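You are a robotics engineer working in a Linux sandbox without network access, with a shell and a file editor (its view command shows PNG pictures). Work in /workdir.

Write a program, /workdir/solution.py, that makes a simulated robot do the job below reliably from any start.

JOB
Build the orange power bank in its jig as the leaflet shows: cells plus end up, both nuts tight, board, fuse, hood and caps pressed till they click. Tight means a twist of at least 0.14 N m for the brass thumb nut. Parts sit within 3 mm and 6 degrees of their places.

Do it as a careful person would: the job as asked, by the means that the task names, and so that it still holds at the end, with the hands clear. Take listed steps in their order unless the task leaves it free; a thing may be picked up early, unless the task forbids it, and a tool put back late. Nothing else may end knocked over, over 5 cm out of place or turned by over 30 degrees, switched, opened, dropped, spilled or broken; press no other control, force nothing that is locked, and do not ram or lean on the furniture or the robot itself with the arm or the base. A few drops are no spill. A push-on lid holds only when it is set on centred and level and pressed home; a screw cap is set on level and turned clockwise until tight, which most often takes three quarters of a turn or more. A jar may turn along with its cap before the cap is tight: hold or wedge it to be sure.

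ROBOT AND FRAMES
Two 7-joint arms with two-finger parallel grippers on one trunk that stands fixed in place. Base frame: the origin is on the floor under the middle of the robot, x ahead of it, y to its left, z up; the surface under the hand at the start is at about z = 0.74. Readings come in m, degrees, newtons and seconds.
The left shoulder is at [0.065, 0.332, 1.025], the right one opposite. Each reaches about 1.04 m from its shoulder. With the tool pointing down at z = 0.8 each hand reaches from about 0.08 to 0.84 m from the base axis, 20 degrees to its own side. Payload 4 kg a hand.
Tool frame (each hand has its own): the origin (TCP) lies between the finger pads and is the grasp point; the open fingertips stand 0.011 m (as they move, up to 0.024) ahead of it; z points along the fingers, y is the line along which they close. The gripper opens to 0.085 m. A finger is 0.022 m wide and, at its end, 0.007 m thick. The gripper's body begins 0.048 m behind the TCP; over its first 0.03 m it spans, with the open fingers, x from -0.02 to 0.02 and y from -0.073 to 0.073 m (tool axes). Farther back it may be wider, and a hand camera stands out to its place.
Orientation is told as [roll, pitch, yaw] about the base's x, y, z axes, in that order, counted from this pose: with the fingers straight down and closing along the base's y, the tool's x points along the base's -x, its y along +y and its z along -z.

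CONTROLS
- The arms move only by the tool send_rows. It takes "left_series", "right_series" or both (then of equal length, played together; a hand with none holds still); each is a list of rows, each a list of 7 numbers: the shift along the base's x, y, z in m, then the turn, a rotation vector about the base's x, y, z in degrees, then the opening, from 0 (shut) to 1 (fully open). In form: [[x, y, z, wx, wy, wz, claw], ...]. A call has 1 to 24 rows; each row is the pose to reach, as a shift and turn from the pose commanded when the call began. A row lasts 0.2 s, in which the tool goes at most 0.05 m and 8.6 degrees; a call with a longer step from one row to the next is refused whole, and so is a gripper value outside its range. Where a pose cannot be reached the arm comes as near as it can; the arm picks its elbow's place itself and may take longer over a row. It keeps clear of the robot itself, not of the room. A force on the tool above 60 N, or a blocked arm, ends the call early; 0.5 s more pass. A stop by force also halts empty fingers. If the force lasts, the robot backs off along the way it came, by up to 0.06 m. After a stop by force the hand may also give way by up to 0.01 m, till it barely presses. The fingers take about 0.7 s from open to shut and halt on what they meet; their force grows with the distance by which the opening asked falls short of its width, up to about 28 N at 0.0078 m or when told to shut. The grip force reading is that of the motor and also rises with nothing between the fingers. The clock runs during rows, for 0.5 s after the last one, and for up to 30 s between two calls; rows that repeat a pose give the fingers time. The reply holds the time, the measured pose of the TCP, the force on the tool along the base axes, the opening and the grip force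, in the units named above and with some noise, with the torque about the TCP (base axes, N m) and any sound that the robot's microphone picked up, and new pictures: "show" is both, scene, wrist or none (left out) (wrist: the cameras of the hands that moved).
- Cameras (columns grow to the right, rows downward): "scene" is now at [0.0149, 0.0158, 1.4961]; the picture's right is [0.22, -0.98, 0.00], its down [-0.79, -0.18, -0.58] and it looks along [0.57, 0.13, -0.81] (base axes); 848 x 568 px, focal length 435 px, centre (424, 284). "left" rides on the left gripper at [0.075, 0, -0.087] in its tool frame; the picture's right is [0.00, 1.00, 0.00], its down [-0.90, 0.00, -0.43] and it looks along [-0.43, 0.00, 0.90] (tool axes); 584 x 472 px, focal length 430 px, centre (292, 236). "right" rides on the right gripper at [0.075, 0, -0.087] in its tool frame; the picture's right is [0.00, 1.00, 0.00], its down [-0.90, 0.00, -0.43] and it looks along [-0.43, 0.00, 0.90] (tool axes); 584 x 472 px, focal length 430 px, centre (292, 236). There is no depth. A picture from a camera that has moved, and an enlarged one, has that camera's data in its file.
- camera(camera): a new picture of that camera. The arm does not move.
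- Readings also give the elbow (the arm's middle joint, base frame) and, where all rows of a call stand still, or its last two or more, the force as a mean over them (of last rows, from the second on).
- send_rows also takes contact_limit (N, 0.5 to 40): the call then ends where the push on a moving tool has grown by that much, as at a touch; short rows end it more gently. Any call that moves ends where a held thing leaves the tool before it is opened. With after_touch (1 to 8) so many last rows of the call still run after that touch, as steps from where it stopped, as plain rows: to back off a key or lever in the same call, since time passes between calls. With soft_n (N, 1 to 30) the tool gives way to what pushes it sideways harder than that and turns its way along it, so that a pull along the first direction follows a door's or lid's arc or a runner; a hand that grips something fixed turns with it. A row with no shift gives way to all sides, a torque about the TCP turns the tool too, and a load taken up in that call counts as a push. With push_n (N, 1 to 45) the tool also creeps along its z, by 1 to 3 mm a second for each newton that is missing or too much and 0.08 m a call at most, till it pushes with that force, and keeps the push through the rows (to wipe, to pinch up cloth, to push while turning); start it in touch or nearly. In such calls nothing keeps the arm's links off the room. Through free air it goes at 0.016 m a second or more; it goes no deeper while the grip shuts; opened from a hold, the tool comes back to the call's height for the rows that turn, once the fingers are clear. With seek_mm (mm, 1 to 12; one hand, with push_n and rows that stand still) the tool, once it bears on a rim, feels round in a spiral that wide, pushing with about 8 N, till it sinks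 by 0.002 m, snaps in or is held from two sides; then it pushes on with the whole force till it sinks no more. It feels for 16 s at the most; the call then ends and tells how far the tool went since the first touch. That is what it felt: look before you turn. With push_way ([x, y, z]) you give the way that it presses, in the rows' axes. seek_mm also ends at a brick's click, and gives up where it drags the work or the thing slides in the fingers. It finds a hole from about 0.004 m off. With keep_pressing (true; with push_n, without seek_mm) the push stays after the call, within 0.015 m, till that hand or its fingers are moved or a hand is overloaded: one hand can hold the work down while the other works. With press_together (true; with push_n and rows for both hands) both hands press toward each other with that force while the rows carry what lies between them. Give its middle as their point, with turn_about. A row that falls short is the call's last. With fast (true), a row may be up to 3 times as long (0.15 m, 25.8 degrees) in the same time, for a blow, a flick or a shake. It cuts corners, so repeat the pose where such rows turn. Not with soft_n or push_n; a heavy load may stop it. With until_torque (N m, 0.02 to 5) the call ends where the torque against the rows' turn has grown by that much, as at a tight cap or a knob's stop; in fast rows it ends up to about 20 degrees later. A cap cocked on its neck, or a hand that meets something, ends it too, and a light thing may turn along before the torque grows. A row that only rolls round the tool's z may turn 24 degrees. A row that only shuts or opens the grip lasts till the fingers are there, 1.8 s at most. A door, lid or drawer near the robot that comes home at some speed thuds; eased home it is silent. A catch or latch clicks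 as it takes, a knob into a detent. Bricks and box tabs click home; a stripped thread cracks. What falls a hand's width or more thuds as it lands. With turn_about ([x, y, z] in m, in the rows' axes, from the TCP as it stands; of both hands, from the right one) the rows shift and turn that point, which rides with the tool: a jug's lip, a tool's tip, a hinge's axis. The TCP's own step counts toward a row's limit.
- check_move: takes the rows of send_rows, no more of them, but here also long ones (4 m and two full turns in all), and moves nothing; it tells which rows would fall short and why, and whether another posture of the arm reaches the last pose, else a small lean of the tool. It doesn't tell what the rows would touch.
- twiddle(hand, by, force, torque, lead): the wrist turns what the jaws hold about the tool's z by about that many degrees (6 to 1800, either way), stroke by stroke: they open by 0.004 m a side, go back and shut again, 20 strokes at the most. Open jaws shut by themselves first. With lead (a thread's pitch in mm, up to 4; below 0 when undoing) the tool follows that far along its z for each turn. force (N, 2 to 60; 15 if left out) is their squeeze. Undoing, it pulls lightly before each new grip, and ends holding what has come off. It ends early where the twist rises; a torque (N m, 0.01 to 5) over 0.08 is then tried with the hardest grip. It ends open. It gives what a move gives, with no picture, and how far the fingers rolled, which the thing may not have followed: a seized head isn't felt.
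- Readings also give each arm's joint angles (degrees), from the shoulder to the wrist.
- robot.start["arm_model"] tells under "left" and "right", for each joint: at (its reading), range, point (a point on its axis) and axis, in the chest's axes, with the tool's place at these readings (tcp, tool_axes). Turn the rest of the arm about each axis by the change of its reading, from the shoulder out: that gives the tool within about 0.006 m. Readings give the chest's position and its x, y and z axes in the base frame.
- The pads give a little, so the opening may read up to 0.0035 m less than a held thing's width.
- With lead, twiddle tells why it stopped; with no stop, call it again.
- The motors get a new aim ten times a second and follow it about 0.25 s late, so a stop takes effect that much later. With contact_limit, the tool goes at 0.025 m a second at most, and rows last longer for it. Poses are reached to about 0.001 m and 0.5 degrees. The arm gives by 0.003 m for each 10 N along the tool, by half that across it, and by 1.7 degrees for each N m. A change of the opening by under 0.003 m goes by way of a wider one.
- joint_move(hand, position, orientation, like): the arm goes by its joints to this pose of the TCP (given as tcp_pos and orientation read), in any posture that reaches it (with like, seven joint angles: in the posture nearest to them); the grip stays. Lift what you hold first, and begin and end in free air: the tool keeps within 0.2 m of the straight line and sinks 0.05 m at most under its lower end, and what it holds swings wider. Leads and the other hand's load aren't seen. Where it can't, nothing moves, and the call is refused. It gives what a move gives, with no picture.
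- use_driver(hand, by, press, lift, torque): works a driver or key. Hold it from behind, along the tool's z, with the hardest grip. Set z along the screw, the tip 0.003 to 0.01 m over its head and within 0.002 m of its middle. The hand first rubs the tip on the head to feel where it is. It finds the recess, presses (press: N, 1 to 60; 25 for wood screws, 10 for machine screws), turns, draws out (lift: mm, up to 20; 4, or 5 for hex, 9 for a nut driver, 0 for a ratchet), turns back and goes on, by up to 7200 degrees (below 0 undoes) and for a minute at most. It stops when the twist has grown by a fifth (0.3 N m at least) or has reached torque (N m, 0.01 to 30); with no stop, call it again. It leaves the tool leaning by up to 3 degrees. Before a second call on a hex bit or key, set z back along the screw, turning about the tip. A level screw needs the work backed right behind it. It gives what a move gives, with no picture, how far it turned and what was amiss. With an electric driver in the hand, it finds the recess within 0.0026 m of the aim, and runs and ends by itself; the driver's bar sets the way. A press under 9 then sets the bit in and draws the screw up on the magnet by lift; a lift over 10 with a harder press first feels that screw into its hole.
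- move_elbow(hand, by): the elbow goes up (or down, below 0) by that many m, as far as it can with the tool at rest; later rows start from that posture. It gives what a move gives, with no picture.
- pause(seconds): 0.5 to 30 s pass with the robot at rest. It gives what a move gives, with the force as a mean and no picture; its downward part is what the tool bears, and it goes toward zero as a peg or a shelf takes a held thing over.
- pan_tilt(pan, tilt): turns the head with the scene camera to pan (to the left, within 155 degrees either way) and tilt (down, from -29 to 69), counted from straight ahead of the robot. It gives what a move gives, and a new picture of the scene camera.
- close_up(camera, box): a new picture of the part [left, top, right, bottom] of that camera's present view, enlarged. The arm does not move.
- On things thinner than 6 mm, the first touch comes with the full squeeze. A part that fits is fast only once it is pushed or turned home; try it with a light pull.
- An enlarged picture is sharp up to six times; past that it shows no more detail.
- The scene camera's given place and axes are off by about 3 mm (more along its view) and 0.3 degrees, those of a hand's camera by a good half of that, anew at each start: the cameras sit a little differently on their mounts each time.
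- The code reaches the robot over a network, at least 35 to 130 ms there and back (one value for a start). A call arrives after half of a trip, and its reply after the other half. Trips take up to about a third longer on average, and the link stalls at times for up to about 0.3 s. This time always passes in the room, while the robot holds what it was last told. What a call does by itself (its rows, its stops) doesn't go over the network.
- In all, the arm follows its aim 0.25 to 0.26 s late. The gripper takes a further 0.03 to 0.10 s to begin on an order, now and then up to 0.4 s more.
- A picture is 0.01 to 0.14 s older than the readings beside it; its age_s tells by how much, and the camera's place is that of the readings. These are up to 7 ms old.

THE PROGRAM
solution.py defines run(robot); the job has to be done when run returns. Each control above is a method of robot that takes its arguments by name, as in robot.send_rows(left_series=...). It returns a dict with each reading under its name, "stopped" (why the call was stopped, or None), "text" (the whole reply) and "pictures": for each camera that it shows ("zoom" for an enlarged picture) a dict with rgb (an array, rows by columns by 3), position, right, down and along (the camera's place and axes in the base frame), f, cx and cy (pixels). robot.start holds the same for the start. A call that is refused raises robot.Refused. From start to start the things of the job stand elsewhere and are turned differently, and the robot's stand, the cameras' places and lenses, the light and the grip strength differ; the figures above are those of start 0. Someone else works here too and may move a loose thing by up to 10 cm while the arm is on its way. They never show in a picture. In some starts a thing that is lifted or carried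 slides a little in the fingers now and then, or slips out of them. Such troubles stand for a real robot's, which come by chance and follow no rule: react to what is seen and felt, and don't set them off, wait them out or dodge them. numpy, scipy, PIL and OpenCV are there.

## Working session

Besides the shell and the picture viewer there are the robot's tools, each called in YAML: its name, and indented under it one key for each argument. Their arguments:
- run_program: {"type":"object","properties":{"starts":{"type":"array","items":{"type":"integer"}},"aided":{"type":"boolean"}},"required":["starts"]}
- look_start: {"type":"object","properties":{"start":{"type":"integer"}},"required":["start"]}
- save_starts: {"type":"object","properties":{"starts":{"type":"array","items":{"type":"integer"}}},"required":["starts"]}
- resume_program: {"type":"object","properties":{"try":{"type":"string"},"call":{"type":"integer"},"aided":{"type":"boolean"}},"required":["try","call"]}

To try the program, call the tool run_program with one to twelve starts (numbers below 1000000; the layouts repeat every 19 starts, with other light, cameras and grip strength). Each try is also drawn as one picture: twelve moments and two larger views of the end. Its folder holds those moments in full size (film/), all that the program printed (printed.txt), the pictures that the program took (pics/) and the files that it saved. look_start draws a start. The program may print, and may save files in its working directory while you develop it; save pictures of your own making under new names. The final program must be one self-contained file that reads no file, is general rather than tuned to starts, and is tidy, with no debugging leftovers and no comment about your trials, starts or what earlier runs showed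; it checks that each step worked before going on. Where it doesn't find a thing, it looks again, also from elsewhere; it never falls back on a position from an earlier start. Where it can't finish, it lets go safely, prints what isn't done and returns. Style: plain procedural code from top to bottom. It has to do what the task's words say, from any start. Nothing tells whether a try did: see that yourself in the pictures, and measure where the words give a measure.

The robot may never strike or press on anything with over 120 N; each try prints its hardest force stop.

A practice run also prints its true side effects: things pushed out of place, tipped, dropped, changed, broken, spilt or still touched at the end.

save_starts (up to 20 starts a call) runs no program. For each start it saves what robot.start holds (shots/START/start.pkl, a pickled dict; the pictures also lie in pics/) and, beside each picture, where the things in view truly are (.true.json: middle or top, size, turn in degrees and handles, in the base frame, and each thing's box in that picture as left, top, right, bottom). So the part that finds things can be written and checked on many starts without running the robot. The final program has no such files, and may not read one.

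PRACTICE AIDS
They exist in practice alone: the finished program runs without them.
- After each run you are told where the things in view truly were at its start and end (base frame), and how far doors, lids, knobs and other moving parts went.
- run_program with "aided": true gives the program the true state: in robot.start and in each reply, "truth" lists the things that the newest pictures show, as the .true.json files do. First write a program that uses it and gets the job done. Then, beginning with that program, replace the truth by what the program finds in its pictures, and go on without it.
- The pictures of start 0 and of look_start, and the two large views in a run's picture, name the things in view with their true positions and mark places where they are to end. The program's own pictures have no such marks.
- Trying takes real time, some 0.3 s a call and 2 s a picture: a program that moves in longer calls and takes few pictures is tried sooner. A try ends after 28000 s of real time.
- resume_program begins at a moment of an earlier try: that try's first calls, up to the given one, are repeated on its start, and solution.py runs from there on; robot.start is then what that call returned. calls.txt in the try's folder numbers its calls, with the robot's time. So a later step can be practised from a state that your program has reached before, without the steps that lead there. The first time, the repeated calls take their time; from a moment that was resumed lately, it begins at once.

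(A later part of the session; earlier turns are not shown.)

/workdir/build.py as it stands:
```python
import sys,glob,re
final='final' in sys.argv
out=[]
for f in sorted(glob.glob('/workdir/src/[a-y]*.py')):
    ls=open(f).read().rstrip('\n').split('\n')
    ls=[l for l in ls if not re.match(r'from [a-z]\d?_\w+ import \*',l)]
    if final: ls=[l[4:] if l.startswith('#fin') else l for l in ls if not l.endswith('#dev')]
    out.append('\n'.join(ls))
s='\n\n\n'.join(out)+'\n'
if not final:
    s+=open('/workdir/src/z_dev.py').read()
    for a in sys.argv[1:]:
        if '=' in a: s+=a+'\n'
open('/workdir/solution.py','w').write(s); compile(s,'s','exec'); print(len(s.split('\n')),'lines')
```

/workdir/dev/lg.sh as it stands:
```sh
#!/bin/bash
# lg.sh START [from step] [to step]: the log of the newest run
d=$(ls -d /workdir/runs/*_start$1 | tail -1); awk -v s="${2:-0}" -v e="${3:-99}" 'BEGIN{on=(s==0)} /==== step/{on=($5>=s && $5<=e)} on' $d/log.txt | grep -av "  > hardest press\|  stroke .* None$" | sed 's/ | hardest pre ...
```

```bash
cd /workdir; for s in 97 102; do echo == $s; W=150 dev/lg.sh $s 2 3 | cut -c1-150 | grep -v "stroke\|inspect\|plan nut\|hover" | head -60; done; ls runs/053_start110; sed -n 500,522p runs/053_start110/calls.txt | cut -c1-260; sed -n 212,233p runs/053_start105/calls.txt | cut -c1-260
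```

```text
== 97
302 #198 ==== step 2 nut cpu 19
314 #206 !! SCRIPTED flip
314 #206 pick left nut cost 0.1 lean 0 open 30
330 #222   got [ 1.3  0.1 -0.1] 20.1
355 #237 pick right nut cost 1.8 lean 0 open 30
378 #252   got [0.5 0.3 0.2] 20.0
399 #261   held v17 nut 0.56 [ 0.3 -0.   0.4][0.1 2.9 0. ] [ 179.  -149.9  240.2] yaw 87.2 tilt 89.8
425 #279   held v18 nut 0.54 [ 0.1 -0.   0.3][-0.   3.7  0. ] [-56.1   8.2 106.2] yaw 60.0 tilt 3.7
430 #285   push 4 [ 0.5 -0.8 -4.5] [0.5, -0.3, -0.4] False
431 #286 !! Trouble: the nut is the wrong way up.
431 #286 ==== step 2 nut cpu 25
453 #300 pick right nut cost 1.8 lean 0 open 30
477 #315   got [0.2 0.1 0.2] 19.9
497 #324   held v21 nut 0.57 [-1.2  0.1  1.5][-0.1 -0.4  0. ] [ 178.1 -151.2  240. ] yaw 90.2 tilt 90.1
522 #341   held v22 nut 0.42 [0.2 0.1 0.4][-0.   2.3 -0. ] [-55.6  10.9 105.7] yaw 60.0 tilt 2.3
527 #347   push 4 [-0.3  0.1  0.4] [0.0, -0.1, 1.0] False
698 #449   seated v23 nut 0.67 [-0.  -0.  -0.3] [ 0.9 -0.5  0.2] [-57.    9.   79.3] yaw 0.2 tilt 1.0
698 #449 ==== step 3 nut cpu 29
710 #458 !! SCRIPTED flip
710 #458 pick left nut cost 0.6 lean 10 open 30
725 #472   got [ 0.5 -0.4 -1.2] 19.7
749 #488 pick right nut cost 1.8 lean 0 open 30
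766 #498   got [0.5 0.5 0.4] 19.4
787 #507   held v28 nut 0.58 [ 0.3 -0.3  0.6][0.  4.2 0. ] [ 178.7 -149.9  240.1] yaw 85.9 tilt 89.9
811 #521   held v29 nut 0.47 [0.3 0.1 0.3][-0.   3.6  0. ] [ 58.2   7.  107.1] yaw -60.1 tilt 3.7
816 #527   push 4 [-0.2 -0.8 -3.2] [-0.4, -0.4, 0.4] False
817 #528 !! Trouble: the nut is the wrong way up.
817 #528 ==== step 3 nut cpu 34
836 #542 pick right nut cost 1.8 lean 0 open 30
853 #553   got [-0.4  0.4 -0.1] 20.1
857 #555   > heard: thud | stopped in row 5 (right hand): the held thing left the tool
857 #555 !! Trouble: the nut slipped out of the right hand.
857 #555 ==== step 3 nut cpu 38
858 #556   > stopped (right hand): the held thing left the tool
858 #556 !! Trouble: the right arm was stopped: stopped (right hand): the held thing left the tool.
858 #556 ==== step 3 nut cpu 38
904 #594 stock v32 hood [155 134  31] 0.79; board [-112  -98    8] 0.69; blue cap [45 99  5] 0.62; black cap [95 27  5] 0.52; fuse [342 -84   3] 0.49;
916 #603 pick left nut cost 0.6 lean 0 open 30
933 #616   got [ 0.1 -0.5 -0. ] 19.6
941 #622   held v35 nut 0.50 [0.4 0.1 0.1][-0.   2.4  0. ] [ 58.3   7.4 108.5] yaw 120.2 tilt 2.2
947 #628   push 4 [-0.1 -0.3 -0.5] [-0.4, 0.2, 0.1] False
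1108 #728   seated v36 nut 0.63 [-0.5 -0.2 -0. ] [-1.1 -0.1 -0.1] [57.2  8.5 79.6] yaw -0.1 tilt 1.1
== 102
295 #184 ==== step 2 nut cpu 16
307 #193 !! SCRIPTED flip
307 #193 pick left nut cost 0.3 lean 0 open 30
324 #204   got [0.5 0.5 0.5] 19.7
344 #219 pick right nut cost 1.8 lean 0 open 30
362 #230   got [-0.3 -0.5 -0.4] 19.8
381 #239   held v17 nut 0.63 [ 0.2 -0.1 -0. ][ 0.   0.9 -0. ] [ 230.5 -150.   239.3] yaw -88.4 tilt 90.7
403 #253   held v18 nut 0.55 [-0.8  0.1  0.1][-0.   1.3 -0. ] [-57.5   9.4 107.1] yaw 134.8 tilt 1.1
409 #259   push 4 [-0.6  0.1 -3.8] [-0.5, -0.5, 0.4] False
409 #260 !! Trouble: the nut is the wrong way up.
409 #260 ==== step 2 nut cpu 23
412 #261   > heard: thud
412 #261 !! Trouble: the nut slipped out of the left hand.
412 #261 ==== step 2 nut cpu 23
426 #271 stock v19 hood [103 153  31] 0.79; board [-171   39   17] 0.65; black cap [ 144 -165    6] 0.55; blue cap [326  20  14] 0.51; nut [-33  96   
440 #281 pick left nut cost 0.3 lean 0 open 30
452 #291   got [0.1 0.4 0.2] 19.9
458 #296   held v22 nut 0.59 [-0.2  0.1  0.2][-0.   2.1 -0. ] [-57.    9.1 107.5] yaw 74.9 tilt 2.2
464 #302   push 4 [-0.   0.2 -0.8] [0.4, -0.2, 0.4] False
620 #400   seated v23 nut 0.69 [ 0.4 -0.2 -0.3] [ 1.4 -0.5 -0.1] [-56.8   9.4  79.3] yaw -0.1 tilt 1.5
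620 #400 ==== step 3 nut cpu 26
631 #408 !! SCRIPTED flip
631 #408 pick right nut cost 1.9 lean 0 open 30
650 #420   got [ 0.4 -0.3 -0.1] 19.4
670 #429   held v26 nut 0.62 [-0.3  0.  -0.5][-0.1  2.5  0. ] [ 230.7 -150.2  240.2] yaw 87.6 tilt 90.3
692 #441   held v27 nut 0.46 [-0.6  0.1  0.1][-0.   2.5  0. ] [ 57.6   8.4 107.5] yaw -44.9 tilt 2.6
696 #444   push 4 [ 0.3  0.3 -0.8] [-1.4, 0.3, -0.2] False
850 #544   seated v28 nut 0.59 [ 0.3  0.3 -0. ] [-0.1 -0.3  0.1] [56.7  9.3 79.6] yaw 0.1 tilt 0.3
calls.txt
film
film.png
log.txt
pics
printed.txt
solution.py
v
500 807.6 s send_rows
501 814.0 s joint_move
502 815.2 s send_rows
503 816.3 s pause
504 816.4 s close_up
505 817.5 s pause
506 817.6 s close_up
507 818.8 s send_rows
508 819.6 s send_rows
509 820.4 s send_rows
510 821.1 s send_rows
511 821.9 s send_rows
512 824.3 s send_rows
513 825.3 s send_rows
514 826.6 s send_rows
515 827.8 s send_rows
516 828.8 s send_rows
517 830.5 s send_rows
518 836.9 s joint_move
519 837.9 s send_rows
520 843.5 s joint_move
521 844.7 s send_rows
522 848.4 s joint_move
212 353.2 s pause
213 353.3 s close_up
214 354.5 s pause
215 354.6 s close_up
216 356.7 s send_rows
217 357.7 s send_rows
218 358.5 s send_rows
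219 359.3 s send_rows
220 360.2 s send_rows
221 362.6 s send_rows
222 363.6 s send_rows
223 364.5 s send_rows
224 366.5 s send_rows
225 367.5 s send_rows
226 368.7 s send_rows
227 369.8 s send_rows
228 370.8 s send_rows
229 375.4 s joint_move
230 376.4 s send_rows
231 378.6 s joint_move
232 379.7 s send_rows
233 383.7 s joint_move
```

```bash
cd /workdir; cat src/e_move.py; grep -n "nut" src/b_shapes.py src/g_survey.py src/d_find.py src/c_fit.py
```

```text
from d_find import *  #dev
# ---------------------------------------------------------------- moving the arms

OPEN = 85
OTHER = {"left": "right", "right": "left"}
SHOULDER = {"left": np.array([60, 330, 1025]), "right": np.array([60, -330, 1025])}
WRIST = -309.5 * UP
PARKED = {"left": frame([270, 300, 1020], turn(170 * UP) @ DOWN), "right": frame([300, -420, 1020], turn(160 * UP) @ DOWN)}


class Mishap(Exception):
    """A step went wrong in a way that a new attempt may mend."""


class NoWay(Mishap):
    """The arm finds no way to a pose."""


def tcp(hand):
    R = Rotation.from_euler("xyz", S["reply"][hand + "_orientation"], degrees=True).as_matrix() @ DOWN
    return frame(1000 * np.array(S["reply"][hand + "_tcp_pos"]), R)


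def opening(hand):
    return 1000 * S["reply"][hand + "_opening"]


def note(reply):
    """Keeps the readings, counts the clicks that take or come apart, and checks that nothing has left a hand."""
    S["reply"] = reply
    S["snaps"] += reply["text"].count("snap")
    S["pops"] += reply["text"].count("pop")
    dev_note(reply)  #dev
    for hand, held in list(S["held"].items()):
        if opening(hand) < held["width"] - 4 or f"({hand} hand): the held thing left" in reply["text"]:
            del S["held"][hand]
            S["places to check"].append(tcp(hand)[:3, 3])
            raise Mishap(f"the {held['kind']} slipped out of the {hand} hand")
    return reply


def arm_shape(hand, T, swivel=0.0):
    """The upper arm's axes, the elbow's bend and the elbow's place for this tool pose. Without a swivel
    to the right, the elbow stands straight above the line from the shoulder to the wrist."""
    wrist = apply(T, WRIST) - SHOULDER[hand]
    span = norm(wrist)
    bend = np.arccos(np.clip((span ** 2 - 420.8 ** 2 - 314.4 ** 2) / (2 * 420.8 * 314.4), -1, 1))
    lift = np.arccos(wrist[2] / span) - np.arctan2(314.4 * np.sin(bend), 420.8 + 314.4 * np.cos(bend))
    R = turn(swivel * wrist / span) @ turn(UP * heading(wrist)) @ turn([0, np.degrees(lift), 0])
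    return R, np.degrees(bend), SHOULDER[hand] + 420.8 * R[:, 2]


def posture(hand, T, swivel=0.0):
    """The joint angles for this tool pose."""
    R, elbow, _ = arm_shape(hand, T, swivel)
    M = (R @ turn([0, elbow, 0])).T @ T[:3, :3] * (-1, -1, 1)
    joints = []
    for axes, most in ((R, 100), (M, 125)):
        roll, bend = heading(axes[:, 2]), angle_between(axes[:, 2], UP)
        twist = heading([axes[0, 0] + axes[1, 1], axes[1, 0] - axes[0, 1]])
        if abs(roll) > most:
            roll, bend = roll - 180 * np.sign(roll), -bend
        joints += [roll, bend, (twist - roll + 180) % 360 - 180]
    side = 1 if hand == "left" else -1
    return np.insert(joints, 3, elbow) * (-side, 1, side, 1, side, 1, side)


def wall_gap(X):
    return apply(inv(S["bench"]), X)[0] - WALL


def swivel_for(hand, T):
    """How far the elbow has to swivel to keep off the wall at this tool pose."""
    return np.clip((150 - wall_gap(arm_shape(hand, T)[2])) / 4.5, 0, 22)


def strain(hand, T):
    """How awkward this pose is for the arm; infinite where it is out of reach or meets the wall or the other, parked hand."""
    q, wrist = posture(hand, T), apply(T, WRIST)
    crowded = (np.r_[250, 180] - norm(([wrist, T[:3, 3]] - PARKED[OTHER[hand]][:3, 3])[:, :2])).max()
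    bent = [45 - q[3], q[3] - 120, abs(q[5]) - 92, 35 - q[5], (abs(q[6]) - 125) / 2]
    excess = np.maximum([*bent, crowded / 3, 65 - wall_gap(wrist)], 0) / 20
    change = np.abs(q - S["reply"][hand + "_joint angles"]).max()
    return np.inf if excess.max() > 1 else (excess ** 2).sum() + change / 400


def give_up(hand, stopped):
    if "blocked" in stopped:
        note(S["robot"].move_elbow(hand=hand, by=0.1))
    raise Mishap(f"the {hand} arm was stopped: {stopped}")


def move(hand, *path, grip=None, step=44, **options):
    """Goes along straight lines through the poses. Returns why it was stopped, if it was."""
    S["grip"][hand] = S["grip"][hand] if grip is None else min(grip, OPEN)
    poses = [tcp(hand)]
    for T in path or poses[:]:
        A = poses[-1]
        shift, spin = T[:3, 3] - A[:3, 3], turn_between(A, T)
        only_rolls = norm(shift) < 0.01 and norm(np.cross(spin, A[:3, 2])) < 0.01
        n = int(max(norm(shift) / step, norm(spin) / (22 if only_rolls else 8.2))) + 1
        poses += [frame(A[:3, 3] + s * shift, turn(s * spin) @ A[:3, :3]) for s in np.arange(1, n + 1) / n]
    for first in range(0, len(poses) - 1, 16):
        A = poses[first]
        rows = [[*(T - A)[:3, 3] / 1000, *turn_between(A, T), S["grip"][hand] / OPEN] for T in poses[first + 1:first + 17]]
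        stopped = note(S["robot"].send_rows(**{hand + "_series": np.array(rows).tolist()}, **options))["stopped"]
        if stopped and path and not options:
            give_up(hand, stopped)
        if stopped:
            return stopped
    return None


def align(hand, T, tolerance=0.5):
    for _ in range(4):
        if norm((tcp(hand) - T)[:3, 3] * (1, 1, 0.5)) < tolerance and norm(turn_between(tcp(hand), T)) < tolerance:
            break
        move(hand, T)


def part_way(hand, T, share):
    """A pose this far on the way to T, with the last joint turned in step."""
    A, roll = tcp(hand), S["reply"][hand + "_joint angles"][6]
    P = frame([*(A + share * (T - A))[:2, 3], max(A[2, 3], T[2, 3])], turn(share * turn_between(A, T)) @ A[:3, :3])
    roll += share * (posture(hand, T)[6] - roll)
    return min((P @ spun(angle) for angle in range(0, 360, 15)), key=lambda P: abs(posture(hand, P)[6] - roll))


def swing(hand, T, swivel=0.0):
    """Goes to the pose by the joints; where no way is found, it bends the arm and tries in several legs."""
    def joint_move(P):
        angles = Rotation.from_matrix(P[:3, :3] @ DOWN).as_euler("xyz", degrees=True).tolist()
        stopped = note(S["robot"].joint_move(hand=hand, position=(P[:3, 3] / 1000).tolist(), orientation=angles,
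                                             like=posture(hand, P, swivel).tolist()))["stopped"]
        if stopped:
            give_up(hand, stopped)

    for legs, extra_height in ((1, 0), (3, 0), (2, 50), (7, 0)):
        with suppress(S["robot"].Refused):
            for remaining in range(legs, 1, -1):
                joint_move(shifted(part_way(hand, T, 1 / remaining), extra_height * UP))
            return joint_move(T)
        if S["reply"][hand + "_joint angles"][3] < 45:
            move(hand, shifted(tcp(hand), unit((SHOULDER[hand] - tcp(hand)[:3, 3]) * (1, 1, 0)) * 100))
        dev_print("  swing refused", hand, legs, S["reply"][hand + "_joint angles"], posture(hand, T), tcp(hand)[:3, 3], T[:3, 3])  #dev
    raise NoWay(f"the {hand} arm finds no way")


def aloft(hand, T, clearance):
    """The pose, raised until the hand and its load clear all that stands on the bench."""
    held = S["held"].get(hand)
    load = [apply(held["offset"], SHAPES[held["kind"]]["corners"])] if held else []
    lowest = apply(on_bench(T), np.vstack([*gripper(20, OPEN), *load]))[:, 2].min()
    highest = max(corners_of(thing)[:, 2].max() for thing in S["things"])
    return shifted(T, UP * max(0, highest + clearance - lowest))


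def roomy(T):
    """The nearest pose in which the hand can turn any way without meeting the wall or the leaflet."""
    x, y, z = on_bench(T)[:3, 3]
    return frame(apply(S["bench"], [max(x, WALL + 135), min(y, 170), z]), T[:3, :3])


def swing_over(hand, T, grip=None):
    """Goes by the joints, through free air, to a pose above T."""
    start, end = aloft(hand, tcp(hand), 70), aloft(hand, T, 70)
    if np.abs(roomy(start) - tcp(hand)).max() > 5:
        move(hand, start, roomy(start), grip=grip)
    swing(hand, roomy(end), swivel_for(hand, T))
    if np.abs(roomy(end) - end).max() > 5:
        move(hand, end, grip=grip)


def travel(hand, T, grip=None):
    """Goes up, across and down to the pose. A clockwise turn by rows swings the elbow toward the wall,
    so a turn that is large or leaves the elbow too little room is made by the joints."""
    A, q = tcp(hand), S["reply"][hand + "_joint angles"]
    change, spin = np.abs(posture(hand, aloft(hand, T, 20), swivel_for(hand, T)) - q), turn_between(A, T)
    elbow = 1000 * np.array(S["reply"][hand + "_elbow"]) + arm_shape(hand, T)[2] - arm_shape(hand, A)[2]
    if (grip or 0) > S["grip"][hand] and aloft(hand, A, 0)[2, 3] > A[2, 3] + 20:
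        move(hand, A := aloft(hand, A, 0))
    if change[2] < 15 and change[6] < 90 and norm(spin) < 32 and wall_gap(elbow) + 2 * min(spin[2], 0) > 125:
        move(hand, aloft(hand, A, 20), aloft(hand, T, 20), grip=grip)
    else:
        swing_over(hand, T, grip)
    if np.abs(tcp(hand) - T).max() > 3 or grip not in (None, S["grip"][hand]):
        move(hand, T, grip=grip)


def park(hand):
    if norm((tcp(hand) - PARKED[hand])[:3, 3]) > 60:
        travel(hand, PARKED[hand])


# ---------------------------------------------------------------- looking

def picture(shot, T):
    log = cv2.GaussianBlur(np.log(shot["rgb"] + np.float32(12)), (0, 0), 0.8)
    return dict(log=log, T=T, f=shot["f"], centre=np.array([shot["cx"], shot["cy"]]), covered=np.zeros(log.shape[:2], bool))


def look(hand, X=None, size=None):
    """A picture from the hand's camera, enlarged on a patch of this size round the point X."""
    note(S["robot"].pause(seconds=0.5))
    T = tcp(hand) @ S["mount"][hand]
    if size is None:
        shot = S["robot"].camera(camera=hand)["pictures"][hand]
    else:
        lens = S["robot"].start["pictures"][hand]
        whole, d = np.array(lens["rgb"].shape[1::-1]), apply(inv(T), X)
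        half = whole / 2 * np.clip(lens["f"] * size / norm(d) / whole[1], 1 / 6, 0.99)
        at = np.clip(d[:2] / d[2] * lens["f"] + [lens["cx"], lens["cy"]], half, whole - half)
        shot = S["robot"].close_up(camera=hand, box=[*(at - half).tolist(), *(at + half).tolist()])["pictures"]["zoom"]
    pic = picture(shot, T)
    pic["covered"] = finger_mask(pic, tcp(hand), opening(hand))
    dev_pic(hand, shot, pic)  #dev
    return pic


def look_at(hand, X, distance, size=None, earlier=(), thing=None, twist=None, facing=None):
    """Takes the camera to where it sees X well: from another side than in the earlier pictures,
    with about this twist of the hand, or from about the direction in which a face at X is facing."""
    heights, hand_points, options = relief(thing), np.vstack(gripper(OPEN, OPEN)), []
    sight, walls = widened(heights, 5) if thing else heights * 0, np.maximum(widened(heights, 20), 55)
    for slant, azimuth in product((20, 32, 44), range(0, 360, 30)):
        R = turn(azimuth * UP) @ turn([0, slant, 0])
        eye = X + distance * R[:, 2]
        sameness = sum(max(0, 1 - angle_between(R[:, 2], pic["T"][:3, 3] - X) / 38) for pic in earlier)
        cost = (slant - 20) / 20 + 6 * sameness + 8 * sight_blocked(sight, X, eye)
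        cost += 0 if facing is None else angle_between(R[:, 2], facing) / 5
        for roll in range(0, 360, 30):
            T = frame(eye, R @ turn(roll * UP) @ DOWN) @ inv(MOUNT)
            off_twist = 0 if twist is None else abs((heading(-T[:, 0]) - twist + 180) % 360 - 180) / 20
            options.append((cost + off_twist + (angle_between(T[:3, 2], -UP) / 60) ** 2 + 2 * strain(hand, T), T))
    views = (T for cost, T in sorted(options, key=lambda option: option[0])
             if cost + strain(hand, roomy(aloft(hand, T, 70))) < np.inf and gap(walls, apply(on_bench(T), hand_points)) > 15)
    park(OTHER[hand])
    for T in islice(views, 0, 16, 4):
        with suppress(NoWay):
            travel(hand, T, OPEN)
            return look(hand, X, size)
    raise Mishap(f"the {hand} camera finds no view of the place")
src/b_shapes.py:59:    "nut": make_shape([(disc(19.6), 0, 10, "yellow")], [(disc(6.6), 10, "any"), (disc(6.6), 0, "any", OVERTURNED)], 1.5),
src/g_survey.py:120:    spread = ((8, 8, 8, 3, 3, 20) if kind in ("cell", "nut") else
src/g_survey.py:128:    if score < (0.36 if kind == "nut" else 0.27) or any(norm(apply(T, SHAPES[kind]["middle"]) - Y) < 9 for Y in others):
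src/g_survey.py:133:    if kind == "nut" and tilt(thing["T"]) - tilt(T) > 135:  # The pictures can't tell which way up it lies.
src/d_find.py:10:    "spacer": [(0.07, 1), (0, 0.11), (0, 360)], "nut": [(-1.2, 0.7), (0.15, 1.1), (96, 135)],
src/d_find.py:13:COUNT = {"cell": 8, "nut": 2, "black cap": 2}
src/d_find.py:15:SMALL = ("fuse", "nut", "blue cap", "black cap")
src/d_find.py:16:ROUND = ("cell", "nut", "blue cap")
src/d_find.py:18:                "pad": ("plate",), "hood": ("pad", "plate", "fuse", "nut", "black cap"),
src/d_find.py:19:                "cell": ("cell", "nut", "black cap"), "plate": ("fuse", "nut", "black cap"),
src/d_find.py:22:RESTS = {"nut": [LEVEL, ON_END], "cell": [LEVEL, ON_END, turn([0, 45, 0])], "fuse": [ON_SIDE, LEVEL, ON_END, OVERTURNED],
src/d_find.py:51:        masks["nut"] |= tint[..., 0] > 0.33
src/d_find.py:198:            glares = kind == "nut" and angle_between(eye - X, UP) < 14
```

```bash
cd /workdir; for s in 105 110 97 102; do echo == $s; grep -a "stroke" runs/053_start$s/log.txt | grep -av "0.15 .* None$" | cut -c1-150; done; cat runs/053_start105/printed.txt | tail -20 | cut -c1-300
```

```text
== 105
591 #362   stroke 26 0.15 91 [0.01, 0.0, -0.04] [-0.7, 0.3, 0.1] 21.7 19.7 stopped in row 4 (left hand): the torque grew by the amount asked; the comm
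597 #365   stroke 27 0.22499999999999998 48 [0.04, -0.05, 0.12] [1.9, 0.3, 0.4] 21.8 19.6 None
601 #368   stroke 28 0.15 128 [-0.01, 0.05, -0.03] [0.8, 1.4, 0.4] 21.9 20.1 stopped in row 3 (left hand): the torque grew by the amount asked; the co
962 #589   stroke 26 0.15 111 [-0.04, 0.04, -0.05] [-0.4, -0.4, -0.9] 22.0 20.1 stopped in row 3 (left hand): the torque grew by the amount asked; the
967 #592   stroke 27 0.22499999999999998 48 [0.01, 0.03, 0.1] [-0.8, -0.5, 0.1] 21.6 19.7 None
972 #595   stroke 28 0.15 107 [-0.02, -0.03, -0.08] [1.2, -0.5, 0.0] 22.1 19.9 stopped in row 3 (left hand): the torque grew by the amount asked; the 
994 #613   stroke 29 0.15 127 [0.02, 0.03, -0.1] [-0.1, 0.6, -0.1] 21.7 19.8 stopped in row 3 (left hand): the torque grew by the amount asked; the co
998 #616   stroke 30 0.22499999999999998 48 [-0.01, 0.05, 0.06] [0.7, -0.1, 0.0] 21.2 20.0 None
1003 #619   stroke 31 0.15 125 [-0.04, 0.04, -0.05] [0.1, 0.7, -0.2] 21.7 20.3 stopped in row 3 (left hand): the torque grew by the amount asked; the 
== 110
704 #433   stroke 25 0.15 50 [-0.01, 0.05, -0.1] [-0.6, 1.1, -0.1] 32.5 19.7 stopped in row 5 (left hand): the torque grew by the amount asked; the co
709 #436   stroke 26 0.22499999999999998 86 [0.03, 0.0, 0.04] [0.9, -0.4, -0.3] 32.9 19.5 stopped in row 4 (left hand): the torque grew by the amount 
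714 #439   stroke 27 0.15 128 [-0.05, 0.06, -0.08] [-0.9, 0.6, -0.2] 32.5 19.6 stopped in row 3 (left hand): the torque grew by the amount asked; the 
1067 #653   stroke 25 0.15 53 [0.0, 0.0, -0.08] [0.2, 0.0, -0.4] 33.0 19.6 stopped in row 5 (left hand): the torque grew by the amount asked; the comm
1072 #656   stroke 26 0.22499999999999998 91 [-0.02, 0.01, -0.07] [0.7, 0.0, -0.5] 33.1 19.6 stopped in row 4 (left hand): the torque grew by the amou
1076 #659   stroke 27 0.15 128 [-0.08, 0.01, -0.1] [1.4, -0.3, 0.9] 33.3 19.9 stopped in row 3 (left hand): the torque grew by the amount asked; the c
1096 #676   stroke 28 0.15 128 [-0.03, 0.05, -0.14] [-1.5, 1.1, 0.1] 32.7 19.7 stopped in row 3 (left hand): the torque grew by the amount asked; the 
1100 #679   stroke 29 0.22499999999999998 124 [-0.01, 0.03, -0.02] [0.2, -0.1, 0.3] 32.5 20.1 stopped in row 3 (left hand): the torque grew by the amo
1103 #682   stroke 30 0.15 129 [-0.03, 0.06, -0.08] [0.5, 0.7, 0.6] 33.0 19.6 stopped in row 3 (left hand): the torque grew by the amount asked; the c
== 97
684 #437   stroke 25 0.15 57 [0.05, 0.05, -0.1] [-0.3, -1.0, 0.1] 34.2 19.6 stopped in row 5 (left hand): the torque grew by the amount asked; the com
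688 #440   stroke 26 0.22499999999999998 94 [0.01, 0.07, -0.1] [-0.4, 0.7, 0.2] 33.7 19.6 stopped in row 4 (left hand): the torque grew by the amount 
692 #443   stroke 27 0.15 127 [-0.12, 0.03, -0.14] [-0.5, 0.5, 0.6] 34.4 19.6 stopped in row 3 (left hand): the torque grew by the amount asked; the c
1095 #716   stroke 25 0.15 56 [-0.05, -0.05, -0.1] [0.8, 0.6, 0.1] 33.7 20.1 stopped in row 5 (left hand): the torque grew by the amount asked; the co
1099 #719   stroke 26 0.22499999999999998 108 [-0.03, 0.01, -0.12] [-0.7, 0.3, 0.4] 34.1 19.4 stopped in row 3 (left hand): the torque grew by the amo
1103 #722   stroke 27 0.15 125 [0.04, -0.02, -0.18] [0.6, -0.7, 0.4] 33.7 19.8 stopped in row 3 (left hand): the torque grew by the amount asked; the 
1127 #742   stroke 28 0.15 120 [-0.07, 0.04, -0.13] [-0.5, 0.1, 1.3] 33.4 19.7 stopped in row 3 (left hand): the torque grew by the amount asked; the 
1131 #745   stroke 29 0.22499999999999998 93 [0.02, 0.06, -0.1] [0.2, -0.2, -0.7] 34.2 19.3 stopped in row 4 (left hand): the torque grew by the amoun
1135 #748   stroke 30 0.15 130 [-0.05, 0.08, -0.11] [-0.5, 1.1, 0.9] 33.8 19.5 stopped in row 3 (left hand): the torque grew by the amount asked; the 
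== 102
606 #388   stroke 25 0.15 54 [-0.05, -0.03, -0.14] [0.4, -0.4, -1.6] 37.9 19.7 stopped in row 5 (left hand): the torque grew by the amount asked; the 
610 #391   stroke 26 0.22499999999999998 93 [-0.01, 0.01, -0.09] [-0.5, 0.0, 0.0] 37.6 19.5 stopped in row 4 (left hand): the torque grew by the amoun
614 #394   stroke 27 0.15 129 [-0.06, 0.05, -0.1] [-1.5, 0.8, 0.1] 37.5 19.9 stopped in row 3 (left hand): the torque grew by the amount asked; the co
836 #532   stroke 25 0.15 52 [-0.04, -0.03, -0.14] [0.1, 0.4, -0.4] 38.0 20.0 stopped in row 5 (left hand): the torque grew by the amount asked; the c
840 #535   stroke 26 0.22499999999999998 112 [-0.03, 0.0, -0.1] [0.8, -0.4, -0.7] 38.2 19.8 stopped in row 3 (left hand): the torque grew by the amoun
843 #538   stroke 27 0.15 128 [-0.02, 0.03, -0.12] [-0.2, 1.2, 1.8] 37.5 19.8 stopped in row 3 (left hand): the torque grew by the amount asked; the c
862 #552   stroke 28 0.15 117 [0.04, 0.02, -0.15] [-1.0, 1.0, 0.5] 37.8 19.8 stopped in row 3 (left hand): the torque grew by the amount asked; the co
866 #555   stroke 29 0.22499999999999998 90 [-0.04, 0.1, -0.08] [-1.5, -0.2, 0.6] 37.7 19.5 stopped in row 4 (left hand): the torque grew by the amoun
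870 #558   stroke 30 0.15 129 [-0.09, 0.04, -0.08] [-0.3, -0.1, 0.0] 37.3 19.6 stopped in row 3 (left hand): the torque grew by the amount asked; the 
[379s] Trouble: the nut slipped out of the left hand.
[702s] Trouble: the nut is the wrong way up.
[746s] Trouble: the nut slipped out of the right hand.
[1014s] The power bank is built.
```

```bash
cd /workdir; python build.py final; cp solution.py /tmp/final_3.py; wc -l solution.py; grep -n "dev_\|#dev\|#fin" solution.py | head; python -m pyflakes solution.py 2>&1 | head
```

```text
1692 lines
1691 solution.py
python3.13: No module named pyflakes
```

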